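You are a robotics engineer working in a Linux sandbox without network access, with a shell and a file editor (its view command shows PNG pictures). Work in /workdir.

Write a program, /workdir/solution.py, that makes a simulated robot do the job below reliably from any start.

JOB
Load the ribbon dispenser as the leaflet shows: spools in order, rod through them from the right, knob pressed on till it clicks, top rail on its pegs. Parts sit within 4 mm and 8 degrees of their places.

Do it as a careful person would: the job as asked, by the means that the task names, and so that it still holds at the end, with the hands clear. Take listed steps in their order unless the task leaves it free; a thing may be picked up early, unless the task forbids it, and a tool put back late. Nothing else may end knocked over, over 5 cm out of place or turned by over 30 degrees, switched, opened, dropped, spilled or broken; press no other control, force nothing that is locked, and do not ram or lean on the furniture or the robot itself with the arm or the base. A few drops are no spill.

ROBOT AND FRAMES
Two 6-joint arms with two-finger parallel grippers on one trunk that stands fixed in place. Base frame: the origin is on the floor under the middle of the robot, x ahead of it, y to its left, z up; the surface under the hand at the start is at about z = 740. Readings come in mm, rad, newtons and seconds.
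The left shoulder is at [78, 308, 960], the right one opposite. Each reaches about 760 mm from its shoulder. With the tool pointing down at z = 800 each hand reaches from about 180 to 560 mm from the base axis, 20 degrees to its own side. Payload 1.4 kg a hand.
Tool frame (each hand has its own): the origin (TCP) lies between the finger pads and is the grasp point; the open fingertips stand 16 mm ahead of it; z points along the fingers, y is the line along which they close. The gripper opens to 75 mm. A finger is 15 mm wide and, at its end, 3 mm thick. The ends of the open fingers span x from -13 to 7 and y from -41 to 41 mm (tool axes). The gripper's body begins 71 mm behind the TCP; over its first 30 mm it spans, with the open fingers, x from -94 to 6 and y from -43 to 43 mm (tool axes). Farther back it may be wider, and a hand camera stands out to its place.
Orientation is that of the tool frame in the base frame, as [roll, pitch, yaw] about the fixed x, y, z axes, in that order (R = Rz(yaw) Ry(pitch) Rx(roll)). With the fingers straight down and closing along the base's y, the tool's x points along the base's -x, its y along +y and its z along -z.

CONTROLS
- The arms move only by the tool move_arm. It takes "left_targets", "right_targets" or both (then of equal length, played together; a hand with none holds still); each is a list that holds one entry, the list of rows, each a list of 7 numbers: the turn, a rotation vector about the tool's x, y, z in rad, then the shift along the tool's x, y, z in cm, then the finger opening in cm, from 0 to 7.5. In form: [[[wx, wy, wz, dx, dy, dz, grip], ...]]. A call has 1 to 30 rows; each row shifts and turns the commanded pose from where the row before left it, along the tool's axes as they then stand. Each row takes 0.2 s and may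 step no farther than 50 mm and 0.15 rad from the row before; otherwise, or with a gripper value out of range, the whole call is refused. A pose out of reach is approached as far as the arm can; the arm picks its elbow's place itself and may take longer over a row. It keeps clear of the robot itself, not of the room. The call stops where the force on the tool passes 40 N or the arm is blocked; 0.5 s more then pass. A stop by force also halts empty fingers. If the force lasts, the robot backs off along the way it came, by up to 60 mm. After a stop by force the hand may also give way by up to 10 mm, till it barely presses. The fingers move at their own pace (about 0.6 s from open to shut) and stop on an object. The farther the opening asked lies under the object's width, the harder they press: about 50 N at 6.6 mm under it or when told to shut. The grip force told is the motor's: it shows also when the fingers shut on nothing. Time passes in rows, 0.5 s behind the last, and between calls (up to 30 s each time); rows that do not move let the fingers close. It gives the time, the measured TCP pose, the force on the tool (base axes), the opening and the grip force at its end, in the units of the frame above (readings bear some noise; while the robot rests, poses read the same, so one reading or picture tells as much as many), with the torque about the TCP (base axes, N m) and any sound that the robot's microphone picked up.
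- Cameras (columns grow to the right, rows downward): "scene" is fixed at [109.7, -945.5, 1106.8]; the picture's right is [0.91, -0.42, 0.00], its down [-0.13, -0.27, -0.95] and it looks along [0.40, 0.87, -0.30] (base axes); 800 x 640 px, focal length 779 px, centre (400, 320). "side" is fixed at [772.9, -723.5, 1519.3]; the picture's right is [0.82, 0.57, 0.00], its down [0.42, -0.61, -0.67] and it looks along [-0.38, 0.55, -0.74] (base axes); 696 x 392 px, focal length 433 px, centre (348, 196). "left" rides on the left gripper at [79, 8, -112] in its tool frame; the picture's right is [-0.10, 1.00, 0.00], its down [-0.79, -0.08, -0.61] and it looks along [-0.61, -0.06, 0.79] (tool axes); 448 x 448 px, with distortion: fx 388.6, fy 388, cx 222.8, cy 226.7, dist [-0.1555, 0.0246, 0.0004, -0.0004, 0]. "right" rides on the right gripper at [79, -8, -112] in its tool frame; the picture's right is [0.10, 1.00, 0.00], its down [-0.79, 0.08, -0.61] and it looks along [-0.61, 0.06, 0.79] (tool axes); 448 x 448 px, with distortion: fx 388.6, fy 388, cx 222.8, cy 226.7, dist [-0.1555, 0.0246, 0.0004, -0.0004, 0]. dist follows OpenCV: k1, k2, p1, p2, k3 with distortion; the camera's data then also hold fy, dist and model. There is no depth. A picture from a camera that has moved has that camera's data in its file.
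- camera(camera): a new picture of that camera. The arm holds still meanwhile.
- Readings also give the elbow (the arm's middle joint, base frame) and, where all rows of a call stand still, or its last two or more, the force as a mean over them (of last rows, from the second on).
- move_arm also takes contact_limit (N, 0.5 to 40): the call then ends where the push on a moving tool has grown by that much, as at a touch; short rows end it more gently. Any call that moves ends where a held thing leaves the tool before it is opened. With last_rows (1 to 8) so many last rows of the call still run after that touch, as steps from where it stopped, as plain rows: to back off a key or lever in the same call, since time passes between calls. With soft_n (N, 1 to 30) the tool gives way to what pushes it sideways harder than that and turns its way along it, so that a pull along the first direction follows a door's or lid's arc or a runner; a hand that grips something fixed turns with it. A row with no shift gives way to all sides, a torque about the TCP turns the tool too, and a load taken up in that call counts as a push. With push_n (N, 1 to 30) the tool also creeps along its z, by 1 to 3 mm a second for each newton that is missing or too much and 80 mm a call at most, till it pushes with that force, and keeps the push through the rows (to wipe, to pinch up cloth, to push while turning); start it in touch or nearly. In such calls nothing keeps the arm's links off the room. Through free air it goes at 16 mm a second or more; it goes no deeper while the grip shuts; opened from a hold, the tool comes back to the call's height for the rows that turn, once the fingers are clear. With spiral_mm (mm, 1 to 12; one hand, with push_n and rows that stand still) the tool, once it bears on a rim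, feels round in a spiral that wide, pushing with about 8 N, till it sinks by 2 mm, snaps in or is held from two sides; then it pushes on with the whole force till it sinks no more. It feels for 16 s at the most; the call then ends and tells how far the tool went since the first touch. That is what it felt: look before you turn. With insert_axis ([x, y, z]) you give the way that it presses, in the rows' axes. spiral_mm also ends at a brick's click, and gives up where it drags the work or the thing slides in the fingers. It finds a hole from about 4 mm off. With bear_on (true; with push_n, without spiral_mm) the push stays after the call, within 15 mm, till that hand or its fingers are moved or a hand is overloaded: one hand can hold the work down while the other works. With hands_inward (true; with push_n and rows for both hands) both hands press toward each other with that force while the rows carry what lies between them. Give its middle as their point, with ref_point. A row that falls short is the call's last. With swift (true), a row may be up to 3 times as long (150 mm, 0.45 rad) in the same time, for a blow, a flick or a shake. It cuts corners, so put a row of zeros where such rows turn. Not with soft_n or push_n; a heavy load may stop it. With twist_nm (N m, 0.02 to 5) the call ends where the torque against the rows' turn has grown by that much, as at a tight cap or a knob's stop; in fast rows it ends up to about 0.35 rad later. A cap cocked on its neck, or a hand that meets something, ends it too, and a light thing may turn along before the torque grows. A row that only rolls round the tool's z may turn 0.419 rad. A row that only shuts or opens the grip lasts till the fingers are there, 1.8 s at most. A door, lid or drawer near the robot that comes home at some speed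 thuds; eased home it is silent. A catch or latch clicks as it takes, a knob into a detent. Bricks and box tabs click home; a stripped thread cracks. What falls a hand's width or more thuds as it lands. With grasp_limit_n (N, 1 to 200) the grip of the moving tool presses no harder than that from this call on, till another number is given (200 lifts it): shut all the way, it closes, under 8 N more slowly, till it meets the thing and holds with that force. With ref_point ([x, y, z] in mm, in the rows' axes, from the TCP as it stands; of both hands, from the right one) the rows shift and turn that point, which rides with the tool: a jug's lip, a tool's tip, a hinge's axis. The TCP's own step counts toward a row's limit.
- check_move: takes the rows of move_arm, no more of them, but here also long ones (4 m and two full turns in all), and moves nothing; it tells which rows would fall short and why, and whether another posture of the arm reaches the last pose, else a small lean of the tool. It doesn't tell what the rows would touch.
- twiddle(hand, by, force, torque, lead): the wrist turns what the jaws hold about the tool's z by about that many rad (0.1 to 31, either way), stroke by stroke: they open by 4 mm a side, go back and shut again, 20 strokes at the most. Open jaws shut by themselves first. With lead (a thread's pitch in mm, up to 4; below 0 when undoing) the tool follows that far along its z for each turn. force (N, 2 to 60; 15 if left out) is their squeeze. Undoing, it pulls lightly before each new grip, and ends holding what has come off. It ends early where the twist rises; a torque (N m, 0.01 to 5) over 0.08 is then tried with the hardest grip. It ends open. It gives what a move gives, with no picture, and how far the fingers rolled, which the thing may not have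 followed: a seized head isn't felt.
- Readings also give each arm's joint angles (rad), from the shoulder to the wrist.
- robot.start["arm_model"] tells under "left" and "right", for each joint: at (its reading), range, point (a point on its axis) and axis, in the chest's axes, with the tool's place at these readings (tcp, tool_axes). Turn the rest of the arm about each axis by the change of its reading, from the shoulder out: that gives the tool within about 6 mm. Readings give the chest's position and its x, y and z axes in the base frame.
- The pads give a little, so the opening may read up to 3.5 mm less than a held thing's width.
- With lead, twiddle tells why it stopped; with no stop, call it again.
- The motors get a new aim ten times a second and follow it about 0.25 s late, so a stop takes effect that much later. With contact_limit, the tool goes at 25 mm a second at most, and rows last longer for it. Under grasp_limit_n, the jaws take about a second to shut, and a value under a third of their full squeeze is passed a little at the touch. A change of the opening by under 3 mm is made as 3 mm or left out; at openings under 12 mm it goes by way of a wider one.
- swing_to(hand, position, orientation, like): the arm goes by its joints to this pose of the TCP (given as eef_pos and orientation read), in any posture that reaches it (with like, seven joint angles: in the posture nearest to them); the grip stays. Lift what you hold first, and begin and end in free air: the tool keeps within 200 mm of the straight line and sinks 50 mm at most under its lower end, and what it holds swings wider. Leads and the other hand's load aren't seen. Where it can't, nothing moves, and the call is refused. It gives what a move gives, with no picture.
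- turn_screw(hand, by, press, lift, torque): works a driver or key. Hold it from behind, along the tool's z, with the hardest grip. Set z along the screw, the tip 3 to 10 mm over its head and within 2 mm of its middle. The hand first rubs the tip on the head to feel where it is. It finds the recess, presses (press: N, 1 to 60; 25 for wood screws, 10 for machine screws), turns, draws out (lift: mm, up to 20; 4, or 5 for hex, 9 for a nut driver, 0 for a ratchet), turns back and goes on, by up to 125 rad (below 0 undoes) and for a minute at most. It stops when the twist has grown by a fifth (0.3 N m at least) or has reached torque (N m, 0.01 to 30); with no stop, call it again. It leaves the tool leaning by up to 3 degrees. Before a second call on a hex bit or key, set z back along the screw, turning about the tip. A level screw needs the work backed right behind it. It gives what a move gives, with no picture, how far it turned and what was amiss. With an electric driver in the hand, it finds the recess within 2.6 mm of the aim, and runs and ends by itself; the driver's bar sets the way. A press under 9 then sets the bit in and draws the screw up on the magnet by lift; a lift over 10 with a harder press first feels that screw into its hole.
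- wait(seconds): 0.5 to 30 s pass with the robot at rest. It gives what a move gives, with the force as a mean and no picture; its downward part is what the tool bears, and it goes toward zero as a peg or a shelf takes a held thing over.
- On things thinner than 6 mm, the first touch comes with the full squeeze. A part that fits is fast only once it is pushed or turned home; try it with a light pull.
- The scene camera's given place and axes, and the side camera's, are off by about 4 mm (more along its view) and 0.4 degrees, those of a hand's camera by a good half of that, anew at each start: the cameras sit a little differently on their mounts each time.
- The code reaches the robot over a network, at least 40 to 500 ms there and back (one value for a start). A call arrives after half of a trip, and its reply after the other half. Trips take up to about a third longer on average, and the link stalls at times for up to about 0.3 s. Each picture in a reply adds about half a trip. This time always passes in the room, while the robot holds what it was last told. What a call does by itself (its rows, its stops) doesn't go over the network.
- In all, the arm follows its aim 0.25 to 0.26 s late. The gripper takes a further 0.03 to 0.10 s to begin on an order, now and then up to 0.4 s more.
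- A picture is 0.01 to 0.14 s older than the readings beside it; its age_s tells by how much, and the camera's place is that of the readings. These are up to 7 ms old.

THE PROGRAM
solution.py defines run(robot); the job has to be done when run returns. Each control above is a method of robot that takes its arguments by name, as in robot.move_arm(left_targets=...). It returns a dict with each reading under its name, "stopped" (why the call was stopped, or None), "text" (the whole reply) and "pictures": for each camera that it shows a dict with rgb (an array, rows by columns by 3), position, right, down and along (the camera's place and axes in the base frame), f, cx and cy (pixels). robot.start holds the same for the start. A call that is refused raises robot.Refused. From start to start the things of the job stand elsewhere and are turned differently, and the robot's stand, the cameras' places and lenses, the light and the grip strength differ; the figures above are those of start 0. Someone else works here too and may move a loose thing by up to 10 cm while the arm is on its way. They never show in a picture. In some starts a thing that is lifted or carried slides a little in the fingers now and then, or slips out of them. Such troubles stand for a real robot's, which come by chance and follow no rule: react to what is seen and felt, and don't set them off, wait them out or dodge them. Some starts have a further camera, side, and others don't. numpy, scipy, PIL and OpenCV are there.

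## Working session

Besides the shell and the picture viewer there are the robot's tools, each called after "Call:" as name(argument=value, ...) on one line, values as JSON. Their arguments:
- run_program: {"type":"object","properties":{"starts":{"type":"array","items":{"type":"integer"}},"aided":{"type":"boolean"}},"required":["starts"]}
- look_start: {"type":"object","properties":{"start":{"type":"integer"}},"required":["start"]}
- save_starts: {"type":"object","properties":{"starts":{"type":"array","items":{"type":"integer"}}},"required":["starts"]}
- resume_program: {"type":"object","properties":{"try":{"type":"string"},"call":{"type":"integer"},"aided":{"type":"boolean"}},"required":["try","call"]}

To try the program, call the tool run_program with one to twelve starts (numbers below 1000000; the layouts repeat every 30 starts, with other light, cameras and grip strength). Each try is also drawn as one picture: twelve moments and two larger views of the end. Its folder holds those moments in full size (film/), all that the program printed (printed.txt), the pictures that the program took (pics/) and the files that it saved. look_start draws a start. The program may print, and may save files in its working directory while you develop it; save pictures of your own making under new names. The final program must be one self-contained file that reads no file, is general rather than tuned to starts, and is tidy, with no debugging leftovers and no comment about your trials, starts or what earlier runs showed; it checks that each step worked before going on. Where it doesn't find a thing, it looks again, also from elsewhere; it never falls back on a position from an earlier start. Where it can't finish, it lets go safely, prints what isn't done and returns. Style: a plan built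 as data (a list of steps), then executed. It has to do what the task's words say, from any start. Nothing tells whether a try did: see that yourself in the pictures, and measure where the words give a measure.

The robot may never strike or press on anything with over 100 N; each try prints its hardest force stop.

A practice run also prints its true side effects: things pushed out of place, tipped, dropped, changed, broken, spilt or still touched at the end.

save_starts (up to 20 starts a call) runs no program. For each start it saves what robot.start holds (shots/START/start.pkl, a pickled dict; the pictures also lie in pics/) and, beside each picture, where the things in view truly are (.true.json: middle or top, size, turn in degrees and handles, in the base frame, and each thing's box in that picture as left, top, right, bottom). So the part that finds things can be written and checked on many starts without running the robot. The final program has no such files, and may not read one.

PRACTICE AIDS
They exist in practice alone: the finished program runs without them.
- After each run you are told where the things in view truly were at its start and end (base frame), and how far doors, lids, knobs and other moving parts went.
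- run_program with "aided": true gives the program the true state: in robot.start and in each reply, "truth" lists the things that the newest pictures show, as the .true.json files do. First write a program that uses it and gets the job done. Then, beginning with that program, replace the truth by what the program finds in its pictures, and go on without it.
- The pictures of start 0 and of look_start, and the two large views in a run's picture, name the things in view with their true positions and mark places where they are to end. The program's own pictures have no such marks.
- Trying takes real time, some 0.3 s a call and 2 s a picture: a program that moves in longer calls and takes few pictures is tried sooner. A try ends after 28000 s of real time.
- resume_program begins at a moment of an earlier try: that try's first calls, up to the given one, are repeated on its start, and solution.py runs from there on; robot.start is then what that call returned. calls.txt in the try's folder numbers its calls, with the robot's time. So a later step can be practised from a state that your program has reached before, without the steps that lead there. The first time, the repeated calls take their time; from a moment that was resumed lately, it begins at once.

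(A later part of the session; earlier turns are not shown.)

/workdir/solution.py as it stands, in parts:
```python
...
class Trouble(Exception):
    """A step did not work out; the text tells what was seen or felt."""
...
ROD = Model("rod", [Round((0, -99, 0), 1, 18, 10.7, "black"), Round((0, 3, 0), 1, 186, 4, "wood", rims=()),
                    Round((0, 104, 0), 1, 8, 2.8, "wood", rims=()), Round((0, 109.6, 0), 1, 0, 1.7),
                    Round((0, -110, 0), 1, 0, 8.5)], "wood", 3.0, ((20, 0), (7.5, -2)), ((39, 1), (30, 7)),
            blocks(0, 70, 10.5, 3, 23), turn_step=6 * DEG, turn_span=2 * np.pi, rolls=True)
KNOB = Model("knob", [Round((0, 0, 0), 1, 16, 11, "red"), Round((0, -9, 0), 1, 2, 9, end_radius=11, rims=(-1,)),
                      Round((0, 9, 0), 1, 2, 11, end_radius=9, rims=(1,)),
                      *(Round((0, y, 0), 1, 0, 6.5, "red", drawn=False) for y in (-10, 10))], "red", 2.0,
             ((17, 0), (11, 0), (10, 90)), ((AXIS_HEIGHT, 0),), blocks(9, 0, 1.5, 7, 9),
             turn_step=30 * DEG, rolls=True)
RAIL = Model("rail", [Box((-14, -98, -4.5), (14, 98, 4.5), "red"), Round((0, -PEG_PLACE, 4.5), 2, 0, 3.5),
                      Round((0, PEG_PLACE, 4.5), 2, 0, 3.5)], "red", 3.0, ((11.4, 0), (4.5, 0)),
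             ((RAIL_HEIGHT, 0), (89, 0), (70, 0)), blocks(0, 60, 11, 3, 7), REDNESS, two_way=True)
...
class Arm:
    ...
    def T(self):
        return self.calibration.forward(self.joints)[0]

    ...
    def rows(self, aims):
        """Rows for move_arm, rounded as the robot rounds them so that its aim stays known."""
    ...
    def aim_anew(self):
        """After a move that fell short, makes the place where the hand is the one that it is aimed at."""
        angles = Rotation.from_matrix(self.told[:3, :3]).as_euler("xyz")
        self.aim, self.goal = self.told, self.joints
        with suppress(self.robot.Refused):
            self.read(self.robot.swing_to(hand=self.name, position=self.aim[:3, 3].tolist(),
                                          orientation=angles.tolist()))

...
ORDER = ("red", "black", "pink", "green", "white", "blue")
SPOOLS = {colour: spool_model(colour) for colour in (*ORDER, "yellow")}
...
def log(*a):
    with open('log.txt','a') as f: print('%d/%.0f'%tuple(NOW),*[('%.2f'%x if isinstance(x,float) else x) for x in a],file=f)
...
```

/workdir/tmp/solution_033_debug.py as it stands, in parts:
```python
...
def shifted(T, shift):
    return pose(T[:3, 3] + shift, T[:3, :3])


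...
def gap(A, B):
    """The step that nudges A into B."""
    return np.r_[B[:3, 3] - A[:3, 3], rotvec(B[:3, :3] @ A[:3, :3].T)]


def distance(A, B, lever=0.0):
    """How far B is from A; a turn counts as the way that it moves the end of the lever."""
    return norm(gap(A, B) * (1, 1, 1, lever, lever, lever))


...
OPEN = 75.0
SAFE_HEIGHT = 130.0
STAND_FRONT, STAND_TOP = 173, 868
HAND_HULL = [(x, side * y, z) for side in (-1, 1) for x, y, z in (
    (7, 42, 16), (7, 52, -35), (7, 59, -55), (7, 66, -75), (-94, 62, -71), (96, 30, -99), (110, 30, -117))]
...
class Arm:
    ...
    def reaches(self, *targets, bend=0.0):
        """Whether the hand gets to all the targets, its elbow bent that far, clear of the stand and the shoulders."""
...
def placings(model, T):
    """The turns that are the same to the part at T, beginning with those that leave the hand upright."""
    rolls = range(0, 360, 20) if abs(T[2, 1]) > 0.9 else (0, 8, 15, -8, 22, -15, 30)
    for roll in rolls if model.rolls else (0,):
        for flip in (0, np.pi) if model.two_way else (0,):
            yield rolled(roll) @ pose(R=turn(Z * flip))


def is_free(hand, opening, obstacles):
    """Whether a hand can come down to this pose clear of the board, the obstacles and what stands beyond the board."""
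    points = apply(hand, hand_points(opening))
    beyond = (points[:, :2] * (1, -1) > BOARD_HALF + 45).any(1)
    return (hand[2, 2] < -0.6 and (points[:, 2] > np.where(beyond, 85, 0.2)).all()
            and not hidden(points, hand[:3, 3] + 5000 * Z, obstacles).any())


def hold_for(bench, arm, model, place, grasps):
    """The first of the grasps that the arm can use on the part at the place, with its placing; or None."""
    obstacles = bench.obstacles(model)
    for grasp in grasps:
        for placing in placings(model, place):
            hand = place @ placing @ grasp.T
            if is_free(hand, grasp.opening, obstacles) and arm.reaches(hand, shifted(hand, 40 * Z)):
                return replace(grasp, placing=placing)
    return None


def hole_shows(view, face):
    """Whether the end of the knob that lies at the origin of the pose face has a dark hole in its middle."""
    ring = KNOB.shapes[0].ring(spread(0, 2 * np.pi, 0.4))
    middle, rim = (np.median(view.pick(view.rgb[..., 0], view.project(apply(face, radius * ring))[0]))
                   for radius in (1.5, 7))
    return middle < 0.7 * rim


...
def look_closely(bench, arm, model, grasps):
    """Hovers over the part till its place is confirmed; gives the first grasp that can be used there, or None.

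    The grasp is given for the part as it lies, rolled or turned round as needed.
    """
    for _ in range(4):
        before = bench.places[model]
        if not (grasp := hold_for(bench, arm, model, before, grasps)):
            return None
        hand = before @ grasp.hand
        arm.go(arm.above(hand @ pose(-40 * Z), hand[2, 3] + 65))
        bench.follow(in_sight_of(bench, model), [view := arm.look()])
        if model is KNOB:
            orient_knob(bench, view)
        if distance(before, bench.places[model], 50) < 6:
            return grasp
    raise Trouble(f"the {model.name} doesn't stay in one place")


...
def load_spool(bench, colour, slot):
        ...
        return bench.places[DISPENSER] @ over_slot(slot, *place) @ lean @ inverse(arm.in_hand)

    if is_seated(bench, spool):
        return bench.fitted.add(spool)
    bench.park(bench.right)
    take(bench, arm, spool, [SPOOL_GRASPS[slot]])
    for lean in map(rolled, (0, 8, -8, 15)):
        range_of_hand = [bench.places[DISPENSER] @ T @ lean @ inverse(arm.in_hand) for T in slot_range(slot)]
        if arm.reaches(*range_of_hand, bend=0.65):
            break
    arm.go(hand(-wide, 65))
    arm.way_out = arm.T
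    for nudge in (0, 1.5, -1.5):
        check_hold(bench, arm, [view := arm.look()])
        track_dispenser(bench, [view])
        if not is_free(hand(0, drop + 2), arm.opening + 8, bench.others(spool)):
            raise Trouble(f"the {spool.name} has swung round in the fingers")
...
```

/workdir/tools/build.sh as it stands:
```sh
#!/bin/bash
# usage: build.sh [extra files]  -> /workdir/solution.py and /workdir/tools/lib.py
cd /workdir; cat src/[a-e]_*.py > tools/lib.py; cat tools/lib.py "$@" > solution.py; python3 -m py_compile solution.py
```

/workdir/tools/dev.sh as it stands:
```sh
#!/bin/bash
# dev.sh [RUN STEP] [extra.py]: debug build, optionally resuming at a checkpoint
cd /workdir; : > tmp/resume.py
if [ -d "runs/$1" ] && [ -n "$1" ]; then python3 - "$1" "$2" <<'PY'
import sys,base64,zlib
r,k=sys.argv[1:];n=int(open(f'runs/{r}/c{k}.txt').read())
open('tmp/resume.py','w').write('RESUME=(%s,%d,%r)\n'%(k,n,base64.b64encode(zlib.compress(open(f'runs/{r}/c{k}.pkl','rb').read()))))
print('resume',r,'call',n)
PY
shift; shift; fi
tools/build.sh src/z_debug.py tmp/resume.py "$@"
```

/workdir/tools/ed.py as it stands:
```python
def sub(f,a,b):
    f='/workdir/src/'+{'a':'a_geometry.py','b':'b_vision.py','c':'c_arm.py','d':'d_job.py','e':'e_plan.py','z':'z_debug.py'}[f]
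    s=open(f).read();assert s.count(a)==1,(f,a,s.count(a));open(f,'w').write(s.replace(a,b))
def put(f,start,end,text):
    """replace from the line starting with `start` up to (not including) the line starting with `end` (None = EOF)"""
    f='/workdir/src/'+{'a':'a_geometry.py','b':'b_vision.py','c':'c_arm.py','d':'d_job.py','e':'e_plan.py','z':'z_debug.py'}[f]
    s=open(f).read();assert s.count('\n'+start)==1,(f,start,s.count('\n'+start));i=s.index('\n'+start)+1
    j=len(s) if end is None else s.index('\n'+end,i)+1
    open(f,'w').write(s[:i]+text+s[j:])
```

View /workdir/runs/033_start99/film.png

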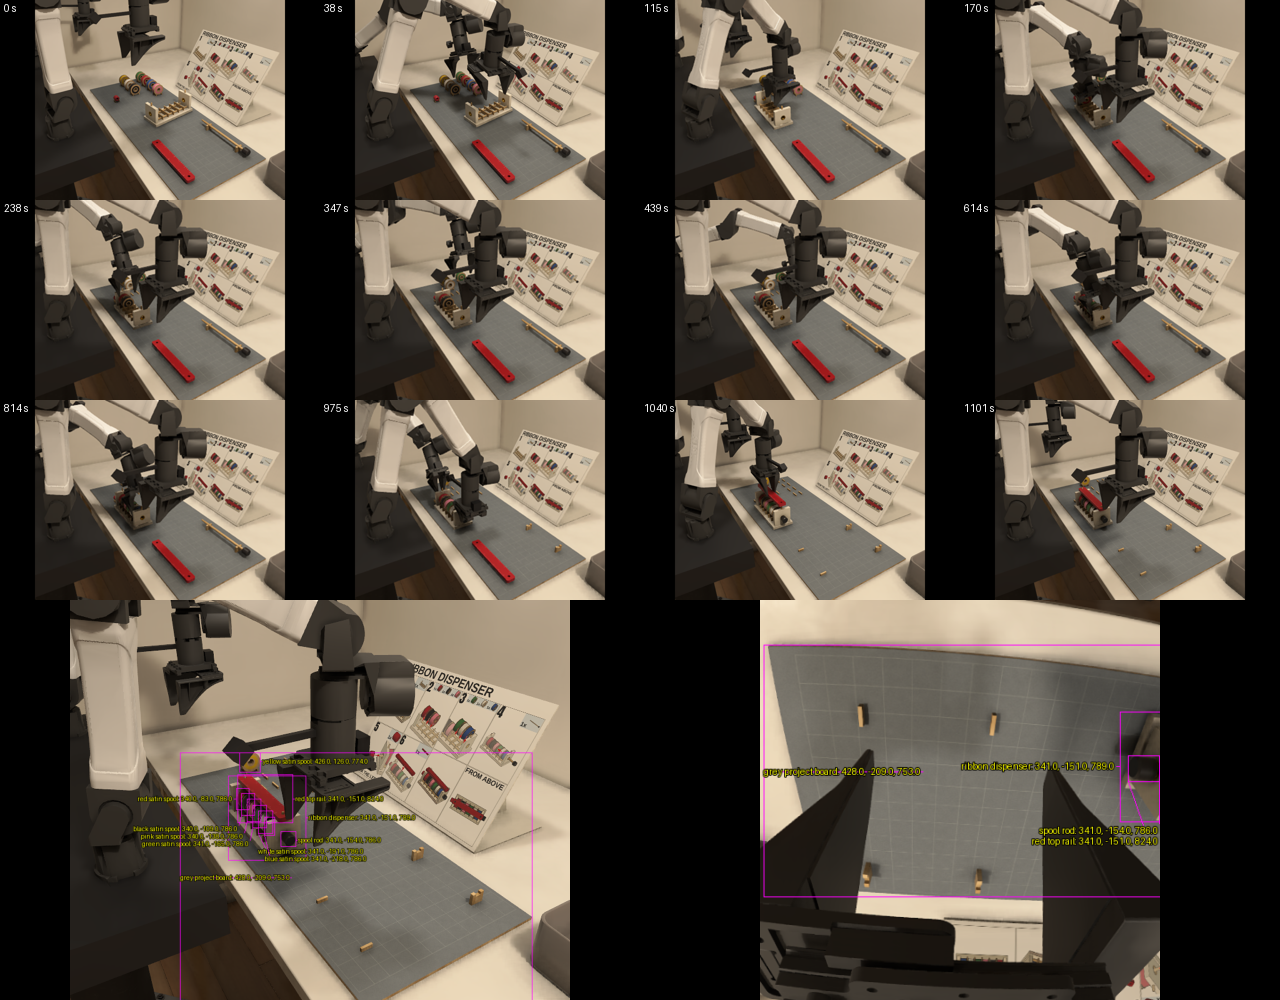

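```bash
cd /workdir/tools; cat > /tmp/e1.py <<'E'
from ed import *
put('d','def hold_for(','def hole_shows','''def hold_for(bench, arm, model, place, grasps):
    """The first of the grasps that the arm can use on the part at the place, with its placing; or None.

    A stretched arm is a poor guide to its hand, so a placing that leaves the elbow bent comes first.
    """
    obstacles = bench.obstacles(model)
    for grasp in grasps:
        free = [(placing, hand) for placing in placings(model, place)
                if is_free(hand := place @ placing @ grasp.T, grasp.opening, obstacles)]
        for bend in (EASY_BEND, 0.4, 0):
            for placing, hand in free:
                if arm.reaches(hand, shifted(hand, 40 * Z), bend=bend):
                    return replace(grasp, placing=placing)
    return None


''')
sub('c','SAFE_HEIGHT = 130.0\n','SAFE_HEIGHT = 130.0\nEASY_BEND = 0.65\n')
sub('d','bend=0.65)','bend=EASY_BEND)')
sub('d','''        if distance(before, bench.places[model], 50) < 6:
            return grasp''','''        if distance(before, bench.places[model], 50) < 6 and abs(gap(before, bench.places[model])[2]) < 2.5:
            return grasp''')
E
PYTHONPATH=.:$PYTHONPATH python3 /tmp/e1.py && ./build.sh && python3 fake.py 13 21 3 23 12 8; cd ../runs; for d in 02[2678]_start* 03[13]_start*; do awk -v d=$d '/> grip/{split($1,a,"/");c=a[1];t=a[2];w=$5" "$6} /STOPPED.*left the tool/{split($1,a,"/");print d,w,"calls after grip",a[1]-c,"s",a[2]-t,$6}' $d/log.txt; done
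```

```text
13 t 477 cpu 10 fitted 9 D [-85.  60.] 0 near 50 push the rod 
21 t 486 cpu 9 fitted 9 D [-55. -15.] 0 near 50 push the rod 
3 t 481 cpu 9 fitted 9 D [-100.  -15.] 0 near 50 push the rod 
23 t 513 cpu 17 fitted 9 D [ 35. -30.] 0 near 50 push the rod 
12 t 476 cpu 9 fitted 9 D [-100.  -15.] 0 near 50 push the rod 
8 t 500 cpu 11 fitted 9 D [-100.  -15.] 0 near 50 push the rod 
022_start0  calls after grip 311 s 815 7
026_start39 rail  calls after grip 6 s 14 13
027_start49 rail  calls after grip 6 s 12 5
028_start56 red spool calls after grip 6 s 15 6
028_start60 dispenser  calls after grip 7 s 13 6
028_start61 dispenser  calls after grip 6 s 11 6
031_start67 knob  calls after grip 16 s 38 14
031_start70 dispenser  calls after grip 9 s 29 29
031_start70 pink spool calls after grip 7 s 19 8
033_start99 pink spool calls after grip 9 s 25 8
033_start99 blue spool calls after grip 6 s 15 12
```

```bash
cd /workdir; cat > tmp/stage.py <<'E'

import random
STAGE={}
_sgrip=grip
def grip(bench,arm,model,grasp):
    _sgrip(bench,arm,model,grasp)
    if 'plan' not in STAGE:
        rng=random.Random(str(bench.board[:2,3].round(3)))
        def when(top):return rng.randint(4,30) if rng.random()<.65 else rng.randint(30,top)
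        STAGE['plan']={ROD:when(260),rng.choice([KNOB,RAIL]):when(110),SPOOLS[rng.choice(ORDER)]:when(80)}
        log('STAGED',{m.name:k for m,k in STAGE['plan'].items()})
    arm.slip=STAGE['plan'].pop(model,None)
_scall=call
def call(rows,**o):
    for arm in rows:
        if arm.held and not o and getattr(arm,'slip',None) is not None:
            n=len(rows[arm]);k=arm.slip
            if k>=n:arm.slip-=n;continue
            arm.slip=None;wide=min(arm.opening+7,75)/10
            part={a:[list(x) for x in (r+[[0]*6+[r[-1][6]]]*3)[:min(k+3,30)]] for a,r in rows.items()}
            for x in part[arm][min(k,27):]:x[6]=wide
            name=arm.held.name;where=(arm.T@arm.in_hand)[:3,3]
            try:
                _scall(part);_scall({arm:[[0]*6+[wide]]*3});_scall({arm:[[0]*7]*2})
            except Trouble:pass
            for a in rows:a.aim_anew()
            raise Trouble('STAGED slip of %s, hand at %s, opening %.0f'%(name,arm.T[:3,3].round(),arm.opening))
    return _scall(rows,**o)
E
tools/dev.sh tmp/stage.py; tail -c 300 solution.py
```

```text
try:
                _scall(part);_scall({arm:[[0]*6+[wide]]*3});_scall({arm:[[0]*7]*2})
            except Trouble:pass
            for a in rows:a.aim_anew()
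            raise Trouble('STAGED slip of %s, hand at %s, opening %.0f'%(name,arm.T[:3,3].round(),arm.opening))
    return _scall(rows,**o)
```

Call:
run_program(starts=[1020,1022,1023,1025,1028,1029,1032,1033,1037,1041,1043,1046])

```text
start 1020: the program ran to its end; ended at 1700 s after 619 calls; force stops 0; side effects: none; picture: runs/034_start1020/film.png
truly, at the start (base frame, mm): ribbon dispenser middle [433.0, -196.0, 789.0], turned 86.0 degrees; red satin spool middle [499.0, 106.0, 774.0], turned -115.0 degrees; black satin spool middle [409.0, 50.0, 774.0], turned -114.0 degrees; pink satin spool middle [498.0, -6.0, 774.0], turned -113.0 degrees; green satin spool middle [499.0, 162.0, 774.0], turned -116.0 degrees; white satin spool middle [409.0, 106.0, 774.0], turned -115.0 degrees; blue satin spool middle [499.0, 50.0, 774.0], turned -114.0 degrees; spool rod middle [513.0, -413.0, 766.0], turned -180.0 degrees; red top rail middle [303.0, -413.0, 757.0], turned -90.0 degrees; red end knob middle [309.0, 27.0, 763.0], turned -90.0 degrees; grey project board middle [403.0, -173.0, 753.0], turned -90.0 degrees; yellow satin spool middle [409.0, 162.0, 774.0], turned -116.0 degrees; ribbon dispenser leaflet middle [732.0, -259.0, 873.0], turned -78.0 degrees
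truly, at the end (base frame, mm): ribbon dispenser middle [379.0, -101.0, 789.0], turned -88.0 degrees; red satin spool middle [377.0, -33.0, 786.0], turned 2.0 degrees; black satin spool middle [378.0, -60.0, 786.0], turned 2.0 degrees; pink satin spool middle [378.0, -87.0, 786.0], turned 2.0 degrees; green satin spool middle [379.0, -114.0, 786.0], turned 2.0 degrees; white satin spool middle [499.0, 100.0, 764.0], turned -96.0 degrees; blue satin spool middle [381.0, -169.0, 786.0], turned -178.0 degrees; spool rod middle [379.0, -104.0, 786.0], turned -178.0 degrees; red top rail middle [379.0, -100.0, 824.0], turned -88.0 degrees; red end knob middle [375.0, 4.0, 786.0], turned -178.0 degrees; yellow satin spool middle [409.0, 161.0, 774.0], turned -168.0 degrees; grey project board middle [403.0, -174.0, 753.0], turned -90.0 degrees
82 load the red spool: STAGED slip of red spool, hand at [-25. 140. 109.], opening 1
277 load the blue spool: the blue spool doesn't sit in its place
322 load the blue spool: the blue spool doesn't show in the hand
402 push the rod through: STAGED slip of rod, hand at [ -17. -256.   47.], opening 0
493 press the knob on: STAGED slip of knob, hand at [-32. 208.  52.], opening 0

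start 1022: the program ran to its end; ended at 1082 s after 387 calls; force stops 0; side effects: none; picture: runs/034_start1022/film.png
truly, at the start (base frame, mm): ribbon dispenser middle [410.0, -116.0, 789.0], turned -84.0 degrees; red satin spool middle [462.0, 178.0, 774.0], turned -51.0 degrees; black satin spool middle [371.0, 124.0, 774.0], turned -50.0 degrees; pink satin spool middle [460.0, 66.0, 774.0], turned -49.0 degrees; green satin spool middle [464.0, 234.0, 774.0], turned -52.0 degrees; white satin spool middle [372.0, 180.0, 774.0], turned -51.0 degrees; blue satin spool middle [461.0, 122.0, 774.0], turned -50.0 degrees; spool rod middle [464.0, -342.0, 766.0], turned 179.0 degrees; red top rail middle [255.0, -336.0, 757.0], turned -91.0 degrees; red end knob middle [270.0, 103.0, 763.0], turned -92.0 degrees; grey project board middle [360.0, -99.0, 753.0], turned -91.0 degrees; yellow satin spool middle [374.0, 236.0, 774.0], turned -52.0 degrees
truly, at the end (base frame, mm): ribbon dispenser middle [366.0, -102.0, 789.0], turned -92.0 degrees; red satin spool middle [368.0, -33.0, 786.0], turned -2.0 degrees; black satin spool middle [367.0, -60.0, 786.0], turned -2.0 degrees; pink satin spool middle [367.0, -87.0, 786.0], turned -2.0 degrees; green satin spool middle [366.0, -115.0, 786.0], turned 178.0 degrees; white satin spool middle [365.0, -142.0, 786.0], turned -2.0 degrees; blue satin spool middle [364.0, -168.0, 786.0], turned 178.0 degrees; spool rod middle [366.0, -103.0, 786.0], turned 178.0 degrees; red top rail middle [367.0, -101.0, 824.0], turned -92.0 degrees; red end knob middle [369.0, 5.0, 786.0], turned -1.0 degrees; yellow satin spool middle [374.0, 236.0, 774.0], turned -6.0 degrees; grey project board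 middle [361.0, -99.0, 753.0], turned -91.0 degrees; grey basket middle [610.0, -650.0, 780.0], turned 180.0 degrees; red t-shirt middle [619.0, -653.0, 776.0], its own corners (two of the hem, then the upper outer ends) [[615.0, -574.0, 745.0], [623.0, -646.0, 745.0], [521.0, -702.0, 745.0], [696.0, -598.0, 745.0]], the middle of its top edge [597.0, -737.0, 749.0], 20% lying open; ribbon dispenser leaflet middle [670.0, 79.0, 873.0], turned -87.0 degrees
126 load the green spool: STAGED slip of green spool, hand at [  5. -15. 106.], opening 0
218 push the rod through: STAGED slip of rod, hand at [   4. -331.   47.], opening 0
350 put the rail on its pegs: STAGED slip of rail, hand at [  5.  -2. 107.], opening 1

start 1023: the program ran to its end; ended at 587 s after 255 calls; force stops 0; side effects: none; picture: runs/034_start1023/film.png
truly, at the start (base frame, mm): ribbon dispenser middle [443.0, -31.0, 789.0], turned -3.0 degrees; red satin spool middle [570.0, 272.0, 774.0], turned -167.0 degrees; black satin spool middle [482.0, 212.0, 774.0], turned -167.0 degrees; pink satin spool middle [574.0, 160.0, 774.0], turned -167.0 degrees; green satin spool middle [568.0, 328.0, 774.0], turned -167.0 degrees; white satin spool middle [480.0, 268.0, 774.0], turned -167.0 degrees; blue satin spool middle [572.0, 216.0, 774.0], turned -167.0 degrees; spool rod middle [604.0, -246.0, 766.0], turned -178.0 degrees; red top rail middle [394.0, -254.0, 757.0], turned -88.0 degrees; red end knob middle [383.0, 186.0, 763.0], turned -87.0 degrees; grey project board middle [485.0, -11.0, 753.0], turned -88.0 degrees; yellow satin spool middle [478.0, 324.0, 774.0], turned -167.0 degrees
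truly, at the end (base frame, mm): ribbon dispenser middle [388.0, -31.0, 789.0], turned -88.0 degrees; red satin spool middle [385.0, 37.0, 786.0], turned -74.0 degrees; black satin spool middle [386.0, 12.0, 788.0], turned -96.0 degrees; pink satin spool middle [389.0, -12.0, 796.0], turned -90.0 degrees; green satin spool middle [568.0, 328.0, 774.0], turned -4.0 degrees; white satin spool middle [480.0, 268.0, 774.0], turned -4.0 degrees; blue satin spool middle [572.0, 216.0, 774.0], turned -4.0 degrees; spool rod middle [604.0, -246.0, 766.0], turned -178.0 degrees; red top rail middle [394.0, -254.0, 757.0], turned -88.0 degrees; red end knob middle [383.0, 186.0, 763.0], turned -87.0 degrees; yellow satin spool middle [478.0, 324.0, 774.0], turned -4.0 degrees
103 load the pink spool: STAGED slip of pink spool, hand at [-98.  -3. 109.], opening 0
140 load the pink spool: the pink spool doesn't show between the fingers
176 load the pink spool: the pink spool doesn't show between the fingers
212 load the pink spool: the pink spool doesn't show between the fingers
248 load the pink spool: the pink spool doesn't show between the fingers
255 Not done: load the pink spool; load the green spool; load the white spool; load the blue spool; lay the knob ready; push

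start 1025: the program ran to its end; ended at 1124 s after 384 calls; force stops 0; side effects: none; picture: runs/034_start1025/film.png
truly, at the start (base frame, mm): ribbon dispenser middle [461.0, -154.0, 789.0], turned 36.0 degrees; red satin spool middle [483.0, 127.0, 774.0], turned -27.0 degrees; black satin spool middle [393.0, 72.0, 774.0], turned -26.0 degrees; pink satin spool middle [482.0, 15.0, 774.0], turned -26.0 degrees; green satin spool middle [484.0, 183.0, 774.0], turned -27.0 degrees; white satin spool middle [393.0, 128.0, 774.0], turned -26.0 degrees; blue satin spool middle [483.0, 71.0, 774.0], turned -26.0 degrees; spool rod middle [494.0, -392.0, 766.0], turned 180.0 degrees; red top rail middle [284.0, -390.0, 757.0], turned -90.0 degrees; red end knob middle [293.0, 50.0, 763.0], turned -92.0 degrees; grey project board middle [386.0, -151.0, 753.0], turned -90.0 degrees; yellow satin spool middle [394.0, 184.0, 774.0], turned -27.0 degrees
truly, at the end (base frame, mm): ribbon dispenser middle [376.0, -91.0, 789.0], turned -91.0 degrees; red satin spool middle [377.0, -23.0, 786.0], turned -1.0 degrees; black satin spool middle [377.0, -49.0, 786.0], turned -1.0 degrees; pink satin spool middle [376.0, -76.0, 786.0], turned -1.0 degrees; green satin spool middle [376.0, -103.0, 786.0], turned 179.0 degrees; white satin spool middle [375.0, -130.0, 786.0], turned 179.0 degrees; blue satin spool middle [375.0, -159.0, 786.0], turned 179.0 degrees; spool rod middle [376.0, -95.0, 786.0], turned 179.0 degrees; red top rail middle [376.0, -91.0, 824.0], turned -91.0 degrees; red end knob middle [377.0, 13.0, 786.0], turned 179.0 degrees; yellow satin spool middle [394.0, 184.0, 774.0], turned -11.0 degrees; grey project board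 middle [386.0, -151.0, 753.0], turned -90.0 degrees
87 load the black spool: STAGED slip of black spool, hand at [-11. 102. 108.], opening 0
224 push the rod through: STAGED slip of rod, hand at [ -13. -269.   59.], opening 0
347 put the rail on its pegs: STAGED slip of rail, hand at [ -9.  62. 109.], opening 0

start 1028: the program ran to its end; ended at 1378 s after 554 calls; force stops 0; side effects: none; picture: runs/034_start1028/film.png
truly, at the start (base frame, mm): ribbon dispenser middle [463.0, -60.0, 789.0], turned 173.0 degrees; red satin spool middle [579.0, 255.0, 774.0], turned -168.0 degrees; black satin spool middle [490.0, 197.0, 774.0], turned -168.0 degrees; pink satin spool middle [582.0, 143.0, 774.0], turned -168.0 degrees; green satin spool middle [578.0, 311.0, 774.0], turned -168.0 degrees; white satin spool middle [489.0, 252.0, 774.0], turned -168.0 degrees; blue satin spool middle [580.0, 199.0, 774.0], turned -168.0 degrees; spool rod middle [608.0, -264.0, 766.0], turned -178.0 degrees; red top rail middle [398.0, -269.0, 757.0], turned -88.0 degrees; red end knob middle [391.0, 171.0, 763.0], turned -88.0 degrees; grey project board middle [491.0, -27.0, 753.0], turned -88.0 degrees; yellow satin spool middle [488.0, 308.0, 774.0], turned -168.0 degrees
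truly, at the end (base frame, mm): ribbon dispenser middle [394.0, -48.0, 789.0], turned -88.0 degrees; red satin spool middle [392.0, 20.0, 786.0], turned 2.0 degrees; black satin spool middle [392.0, -7.0, 786.0], turned 2.0 degrees; pink satin spool middle [393.0, -34.0, 786.0], turned -178.0 degrees; green satin spool middle [394.0, -61.0, 786.0], turned -178.0 degrees; white satin spool middle [395.0, -88.0, 786.0], turned -178.0 degrees; blue satin spool middle [396.0, -116.0, 786.0], turned 2.0 degrees; spool rod middle [394.0, -51.0, 786.0], turned 2.0 degrees; red top rail middle [394.0, -49.0, 824.0], turned -89.0 degrees; red end knob middle [391.0, 57.0, 786.0], turned 2.0 degrees; yellow satin spool middle [488.0, 308.0, 774.0], turned 2.0 degrees
56 turn the dispenser to face the robot: stopped in row 5 (right hand): the held thing left the tool; the command
202 load the white spool: stopped in row 6 (left hand): the held thing left the tool; the commanded pose is now th
270 load the blue spool: STAGED slip of blue spool, hand at [-72. -38. 133.], opening 0
365 push the rod through: STAGED slip of rod, hand at [ -99. -255.   45.], opening 20
517 put the rail on its pegs: STAGED slip of rail, hand at [-99. -18. 103.], opening 0

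start 1029: the program ran to its end; ended at 976 s after 423 calls; force stops 0; side effects: none; picture: runs/034_start1029/film.png
truly, at the start (base frame, mm): ribbon dispenser middle [468.0, -220.0, 789.0], turned -171.0 degrees; red satin spool middle [518.0, 72.0, 774.0], turned -77.0 degrees; black satin spool middle [429.0, 14.0, 774.0], turned -76.0 degrees; pink satin spool middle [520.0, -40.0, 774.0], turned -75.0 degrees; green satin spool middle [516.0, 128.0, 774.0], turned -78.0 degrees; white satin spool middle [428.0, 70.0, 774.0], turned -77.0 degrees; blue satin spool middle [519.0, 16.0, 774.0], turned -76.0 degrees; spool rod middle [543.0, -447.0, 766.0], turned -179.0 degrees; red top rail middle [333.0, -451.0, 757.0], turned -89.0 degrees; red end knob middle [329.0, -11.0, 763.0], turned -89.0 degrees; grey project board middle [428.0, -209.0, 753.0], turned -89.0 degrees; yellow satin spool middle [426.0, 126.0, 774.0], turned -78.0 degrees; ribbon dispenser leaflet middle [745.0, -204.0, 873.0], turned -90.0 degrees
truly, at the end (base frame, mm): ribbon dispenser middle [341.0, -158.0, 789.0], turned -87.0 degrees; red satin spool middle [338.0, -90.0, 786.0], turned 3.0 degrees; black satin spool middle [339.0, -117.0, 786.0], turned 3.0 degrees; pink satin spool middle [341.0, -144.0, 786.0], turned -177.0 degrees; green satin spool middle [342.0, -170.0, 786.0], turned -177.0 degrees; white satin spool middle [344.0, -198.0, 786.0], turned 3.0 degrees; blue satin spool middle [345.0, -224.0, 786.0], turned -177.0 degrees; spool rod middle [543.0, -447.0, 766.0], turned -179.0 degrees; red top rail middle [333.0, -451.0, 757.0], turned -89.0 degrees; red end knob middle [329.0, -11.0, 763.0], turned -90.0 degrees; yellow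 satin spool middle [427.0, 126.0, 774.0], turned -2.0 degrees; grey project board middle [428.0, -209.0, 753.0], turned -89.0 degrees
107 load the pink spool: STAGED slip of pink spool, hand at [-84.  71. 108.], opening 0
203 load the white spool: the white spool doesn't sit in its place
274 load the blue spool: the blue spool doesn't sit in its place
312 load the blue spool: the blue spool doesn't show between the fingers
348 load the blue spool: the blue spool doesn't show between the fingers
380 load the blue spool: the blue spool isn't where it was seen
416 load the blue spool: the blue spool doesn't show between the fingers
423 Not done: load the blue spool; lay the knob ready; push the rod through; press the knob on; centre the rod; put the rail

start 1032: the program ran to its end; ended at 1594 s after 591 calls; force stops 0; side effects: none; picture: runs/034_start1032/film.png
truly, at the start (base frame, mm): ribbon dispenser middle [520.0, -64.0, 789.0], turned -23.0 degrees; red satin spool middle [578.0, 229.0, 774.0], turned -63.0 degrees; black satin spool middle [486.0, 176.0, 774.0], turned -62.0 degrees; pink satin spool middle [575.0, 117.0, 774.0], turned -61.0 degrees; green satin spool middle [579.0, 285.0, 774.0], turned -64.0 degrees; white satin spool middle [488.0, 232.0, 774.0], turned -63.0 degrees; blue satin spool middle [576.0, 173.0, 774.0], turned -62.0 degrees; spool rod middle [578.0, -290.0, 766.0], turned 179.0 degrees; red top rail middle [368.0, -284.0, 757.0], turned -92.0 degrees; red end knob middle [386.0, 156.0, 763.0], turned -92.0 degrees; grey project board middle [475.0, -47.0, 753.0], turned -92.0 degrees; yellow satin spool middle [490.0, 288.0, 774.0], turned -64.0 degrees
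truly, at the end (base frame, mm): ribbon dispenser middle [388.0, -65.0, 789.0], turned -92.0 degrees; red satin spool middle [390.0, 4.0, 786.0], turned 178.0 degrees; black satin spool middle [389.0, -23.0, 786.0], turned -2.0 degrees; pink satin spool middle [388.0, -50.0, 786.0], turned -2.0 degrees; green satin spool middle [387.0, -77.0, 786.0], turned 178.0 degrees; white satin spool middle [386.0, -105.0, 786.0], turned 178.0 degrees; blue satin spool middle [385.0, -132.0, 786.0], turned -2.0 degrees; spool rod middle [388.0, -68.0, 786.0], turned -2.0 degrees; red top rail middle [388.0, -64.0, 824.0], turned -92.0 degrees; red end knob middle [391.0, 40.0, 786.0], turned 178.0 degrees; yellow satin spool middle [490.0, 287.0, 774.0], turned -1.0 degrees
170 load the blue spool: STAGED slip of blue spool, hand at [-48. -11. 133.], opening 0
235 push the rod through: STAGED slip of rod, hand at [ -15. -349.  130.], opening 0
331 press the knob on: STAGED slip of knob, hand at [-89.  85.  57.], opening 20
377 press the knob on: the left hand stopped 42 mm short of its aim
420 press the knob on: the left hand stopped 44 mm short of its aim
472 press the knob on: the knob doesn't show between the fingers

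start 1033: the program ran to its end; ended at 1540 s after 540 calls; force stops 0; side effects: none; picture: runs/034_start1033/film.png
truly, at the start (base frame, mm): ribbon dispenser middle [370.0, -186.0, 789.0], turned -7.0 degrees; red satin spool middle [540.0, 95.0, 774.0], turned -169.0 degrees; black satin spool middle [451.0, 38.0, 774.0], turned -169.0 degrees; pink satin spool middle [541.0, -17.0, 774.0], turned -169.0 degrees; green satin spool middle [539.0, 151.0, 774.0], turned -169.0 degrees; white satin spool middle [450.0, 94.0, 774.0], turned -169.0 degrees; blue satin spool middle [541.0, 39.0, 774.0], turned -169.0 degrees; spool rod middle [561.0, -423.0, 766.0], turned -179.0 degrees; red top rail middle [351.0, -426.0, 757.0], turned -89.0 degrees; red end knob middle [351.0, 14.0, 763.0], turned -88.0 degrees; grey project board middle [448.0, -185.0, 753.0], turned -89.0 degrees; yellow satin spool middle [449.0, 150.0, 774.0], turned -169.0 degrees
truly, at the end (base frame, mm): ribbon dispenser middle [359.0, -127.0, 789.0], turned -82.0 degrees; red satin spool middle [349.0, -61.0, 786.0], turned 8.0 degrees; black satin spool middle [353.0, -86.0, 786.0], turned -172.0 degrees; pink satin spool middle [357.0, -113.0, 786.0], turned -172.0 degrees; green satin spool middle [361.0, -139.0, 786.0], turned -172.0 degrees; white satin spool middle [365.0, -166.0, 786.0], turned 8.0 degrees; blue satin spool middle [369.0, -193.0, 786.0], turned -172.0 degrees; spool rod middle [360.0, -130.0, 786.0], turned 8.0 degrees; red top rail middle [359.0, -126.0, 824.0], turned -81.0 degrees; red end knob middle [344.0, -23.0, 786.0], turned -172.0 degrees; yellow satin spool middle [449.0, 150.0, 774.0], turned 0.0 degrees; grey project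 board middle [448.0, -185.0, 753.0], turned -89.0 degrees
86 load the black spool: STAGED slip of black spool, hand at [-99.  97. 105.], opening 0
268 push the rod through: STAGED slip of rod, hand at [-106. -258.   55.], opening 0
426 put the rail on its pegs: STAGED slip of rail, hand at [-91.  61. 113.], opening 0
470 put the rail on its pegs: the rail doesn't show in the hand

start 1037: the program ran to its end; ended at 1249 s after 468 calls; force stops 0; side effects: none; picture: runs/034_start1037/film.png
truly, at the start (base frame, mm): ribbon dispenser middle [437.0, -39.0, 789.0], turned 42.0 degrees; red satin spool middle [487.0, 250.0, 774.0], turned -37.0 degrees; black satin spool middle [394.0, 199.0, 774.0], turned -36.0 degrees; pink satin spool middle [481.0, 138.0, 774.0], turned -36.0 degrees; green satin spool middle [490.0, 306.0, 774.0], turned -37.0 degrees; white satin spool middle [397.0, 255.0, 774.0], turned -37.0 degrees; blue satin spool middle [484.0, 194.0, 774.0], turned -36.0 degrees; spool rod middle [473.0, -269.0, 766.0], turned 177.0 degrees; red top rail middle [264.0, -257.0, 757.0], turned -93.0 degrees; red end knob middle [293.0, 182.0, 763.0], turned -94.0 degrees; yellow satin spool middle [400.0, 311.0, 774.0], turned -37.0 degrees; grey project board middle [377.0, -23.0, 753.0], turned -93.0 degrees; ribbon dispenser leaflet middle [694.0, 62.0, 873.0], turned -91.0 degrees
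truly, at the end (base frame, mm): ribbon dispenser middle [455.0, -131.0, 800.0], turned -83.0 degrees; red satin spool middle [446.0, -64.0, 788.0], turned -90.0 degrees; black satin spool middle [450.0, -91.0, 792.0], turned -75.0 degrees; pink satin spool middle [453.0, -117.0, 795.0], turned -82.0 degrees; green satin spool middle [456.0, -144.0, 799.0], turned -81.0 degrees; white satin spool middle [461.0, -170.0, 804.0], turned -16.0 degrees; blue satin spool middle [463.0, -197.0, 806.0], turned -70.0 degrees; spool rod middle [468.0, -265.0, 810.0], turned 168.0 degrees; red top rail middle [264.0, -258.0, 757.0], turned -93.0 degrees; red end knob middle [293.0, 181.0, 763.0], turned -94.0 degrees; yellow satin spool middle [400.0, 311.0, 774.0], turned 119.0 degrees; grey basket middle [610.0, -600.0, 780.0], turned 180.0 degrees; red t-shirt middle [619.0, -603.0, 776.0], its own corners (two of the hem, then the upper outer ends) [[615.0, -524.0, 745.0], [623.0, -596.0, 745.0], [521.0, -652.0, 745.0], [696.0, -548.0, 745.0]], the middle of its top edge [597.0, -687.0, 749.0], 20% lying open; grey project board middle [377.0, -24.0, 753.0], turned -93.0 degrees
106 load the pink spool: STAGED slip of pink spool, hand at [ 36. -16. 106.], opening 0
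269 push the rod through: STAGED slip of rod, hand at [  44. -267.   52.], opening 0
311 push the rod through: the dispenser isn't where it was seen
363 push the rod through: can't find the dispenser
412 push the rod through: can't find the dispenser
461 push the rod through: can't find the dispenser
468 Not done: push the rod through; press the knob on; centre the rod; put the rail on its pegs; check the whole

start 1041: the program ran to its end; ended at 1888 s after 689 calls; force stops 0; side effects: none; picture: runs/034_start1041/film.png
truly, at the start (base frame, mm): ribbon dispenser middle [471.0, -53.0, 789.0], turned -109.0 degrees; red satin spool middle [565.0, 271.0, 774.0], turned -166.0 degrees; black satin spool middle [475.0, 214.0, 774.0], turned -166.0 degrees; pink satin spool middle [566.0, 159.0, 774.0], turned -166.0 degrees; green satin spool middle [565.0, 327.0, 774.0], turned -166.0 degrees; white satin spool middle [475.0, 270.0, 774.0], turned -166.0 degrees; blue satin spool middle [565.0, 215.0, 774.0], turned -166.0 degrees; spool rod middle [584.0, -248.0, 766.0], turned -179.0 degrees; red top rail middle [374.0, -250.0, 757.0], turned -90.0 degrees; red end knob middle [376.0, 190.0, 763.0], turned -89.0 degrees; yellow satin spool middle [475.0, 326.0, 774.0], turned -166.0 degrees; grey project board middle [472.0, -9.0, 753.0], turned -90.0 degrees
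truly, at the end (base frame, mm): ribbon dispenser middle [436.0, -29.0, 789.0], turned -89.0 degrees; red satin spool middle [435.0, 39.0, 786.0], turned -179.0 degrees; black satin spool middle [435.0, 12.0, 786.0], turned 1.0 degrees; pink satin spool middle [436.0, -16.0, 786.0], turned -179.0 degrees; green satin spool middle [436.0, -42.0, 786.0], turned -179.0 degrees; white satin spool middle [436.0, -69.0, 786.0], turned -179.0 degrees; blue satin spool middle [437.0, -95.0, 786.0], turned 1.0 degrees; spool rod middle [436.0, -37.0, 786.0], turned 1.0 degrees; red top rail middle [374.0, -250.0, 757.0], turned -90.0 degrees; red end knob middle [376.0, 197.0, 763.0], turned 156.0 degrees; yellow satin spool middle [475.0, 326.0, 774.0], turned 7.0 degrees
56 load the red spool: STAGED slip of red spool, hand at [ 36. 192. 129.], opening 0
261 push the rod through: STAGED slip of rod, hand at [ -38. -129.   43.], opening 21
367 press the knob on: the knob doesn't click
462 press the knob on: the knob doesn't click
557 press the knob on: the knob doesn't click
629 press the knob on: the knob doesn't click
682 press the knob on: the knob doesn't show between the fingers
689 Not done: press the knob on; centre the rod; put the rail on its pegs; check the whole

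start 1043: the program ran to its end; ended at 868 s after 348 calls; force stops 0; side effects: none; picture: runs/034_start1043/film.png
truly, at the start (base frame, mm): ribbon dispenser middle [350.0, -146.0, 789.0], turned -85.0 degrees; red satin spool middle [404.0, 231.0, 774.0], turned 82.0 degrees; black satin spool middle [315.0, 174.0, 774.0], turned 73.0 degrees; pink satin spool middle [405.0, 119.0, 774.0], turned 66.0 degrees; green satin spool middle [403.0, 287.0, 774.0], turned 90.0 degrees; white satin spool middle [314.0, 230.0, 774.0], turned 81.0 degrees; blue satin spool middle [405.0, 175.0, 774.0], turned 74.0 degrees; spool rod middle [425.0, -288.0, 766.0], turned -179.0 degrees; red top rail middle [215.0, -291.0, 757.0], turned -89.0 degrees; red end knob middle [215.0, 149.0, 763.0], turned -90.0 degrees; yellow satin spool middle [313.0, 286.0, 774.0], turned 89.0 degrees; grey project board middle [312.0, -49.0, 753.0], turned -89.0 degrees; ribbon dispenser leaflet middle [616.0, -27.0, 873.0], turned -92.0 degrees
truly, at the end (base frame, mm): ribbon dispenser middle [346.0, -84.0, 789.0], turned -88.0 degrees; red satin spool middle [344.0, -16.0, 786.0], turned -178.0 degrees; black satin spool middle [345.0, -45.0, 786.0], turned 2.0 degrees; pink satin spool middle [345.0, -70.0, 786.0], turned -178.0 degrees; green satin spool middle [346.0, -98.0, 786.0], turned -178.0 degrees; white satin spool middle [405.0, 174.0, 774.0], turned 1.0 degrees; blue satin spool middle [348.0, -151.0, 786.0], turned -178.0 degrees; spool rod middle [425.0, -289.0, 766.0], turned -179.0 degrees; red top rail middle [215.0, -291.0, 757.0], turned -89.0 degrees; red end knob middle [215.0, 149.0, 763.0], turned -90.0 degrees; yellow satin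 spool middle [314.0, 285.0, 774.0], turned 29.0 degrees; grey basket middle [560.0, -650.0, 780.0], turned 180.0 degrees; red t-shirt middle [569.0, -653.0, 776.0], its own corners (two of the hem, then the upper outer ends) [[565.0, -574.0, 745.0], [573.0, -646.0, 745.0], [471.0, -702.0, 745.0], [646.0, -598.0, 745.0]], the middle of its top edge [547.0, -737.0, 749.0], 20% lying open; grey project board middle [312.0, -50.0, 753.0], turned -89.0 degrees
175 load the blue spool: STAGED slip of blue spool, hand at [ 34. -87. 112.], opening 0
212 load the blue spool: the blue spool doesn't show between the fingers
244 load the blue spool: the blue spool isn't where it was seen
280 load the blue spool: the blue spool doesn't show between the fingers
337 load the blue spool: the blue spool has swung round in the fingers
348 Not done: load the blue spool; lay the knob ready; push the rod through; press the knob on; centre the rod; put the rail

start 1046: the program ran to its end; ended at 1521 s after 568 calls; force stops 0; side effects: none; picture: runs/034_start1046/film.png
truly, at the start (base frame, mm): ribbon dispenser middle [402.0, -163.0, 789.0], turned 86.0 degrees; red satin spool middle [449.0, 200.0, 774.0], turned -160.0 degrees; black satin spool middle [361.0, 140.0, 774.0], turned -157.0 degrees; pink satin spool middle [453.0, 88.0, 774.0], turned -154.0 degrees; green satin spool middle [447.0, 256.0, 774.0], turned -162.0 degrees; white satin spool middle [359.0, 196.0, 774.0], turned -160.0 degrees; blue satin spool middle [451.0, 144.0, 774.0], turned -157.0 degrees; spool rod middle [483.0, -318.0, 766.0], turned -178.0 degrees; red top rail middle [274.0, -326.0, 757.0], turned -88.0 degrees; red end knob middle [262.0, 114.0, 763.0],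 turned -88.0 degrees; grey project board middle [365.0, -83.0, 753.0], turned -88.0 degrees; yellow satin spool middle [357.0, 252.0, 774.0], turned -162.0 degrees; ribbon dispenser leaflet middle [722.0, -83.0, 873.0], turned -93.0 degrees
truly, at the end (base frame, mm): ribbon dispenser middle [335.0, -35.0, 789.0], turned -88.0 degrees; red satin spool middle [332.0, 33.0, 786.0], turned 2.0 degrees; black satin spool middle [334.0, 6.0, 786.0], turned 2.0 degrees; pink satin spool middle [335.0, -21.0, 786.0], turned 2.0 degrees; green satin spool middle [336.0, -49.0, 786.0], turned -178.0 degrees; white satin spool middle [337.0, -75.0, 786.0], turned -178.0 degrees; blue satin spool middle [338.0, -103.0, 786.0], turned 2.0 degrees; spool rod middle [335.0, -37.0, 786.0], turned -178.0 degrees; red top rail middle [336.0, -35.0, 824.0], turned -88.0 degrees; red end knob middle [331.0, 71.0, 786.0], turned 2.0 degrees; yellow satin spool middle [358.0, 252.0, 774.0], turned 2.0 degrees; grey project board middle [365.0, -83.0, 753.0], turned -88.0 degrees; grey basket middle [610.0, -650.0, 780.0], turned -180.0 degrees; red t-shirt middle [620.0, -653.0, 776.0], its own corners (two of the hem, then the upper outer ends) [[615.0, -574.0, 745.0], [623.0, -646.0, 745.0], [521.0, -702.0, 745.0], [696.0, -598.0, 745.0]], the middle of its top edge [597.0, -737.0, 749.0], 20% lying open
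193 load the blue spool: STAGED slip of blue spool, hand at [ 79. 180. 131.], opening 0
290 push the rod through: STAGED slip of rod, hand at [  12. -289.   48.], opening 0
347 push the rod through: the rod doesn't show between the fingers
435 press the knob on: STAGED slip of knob, hand at [-95. 213. 124.], opening 0
```

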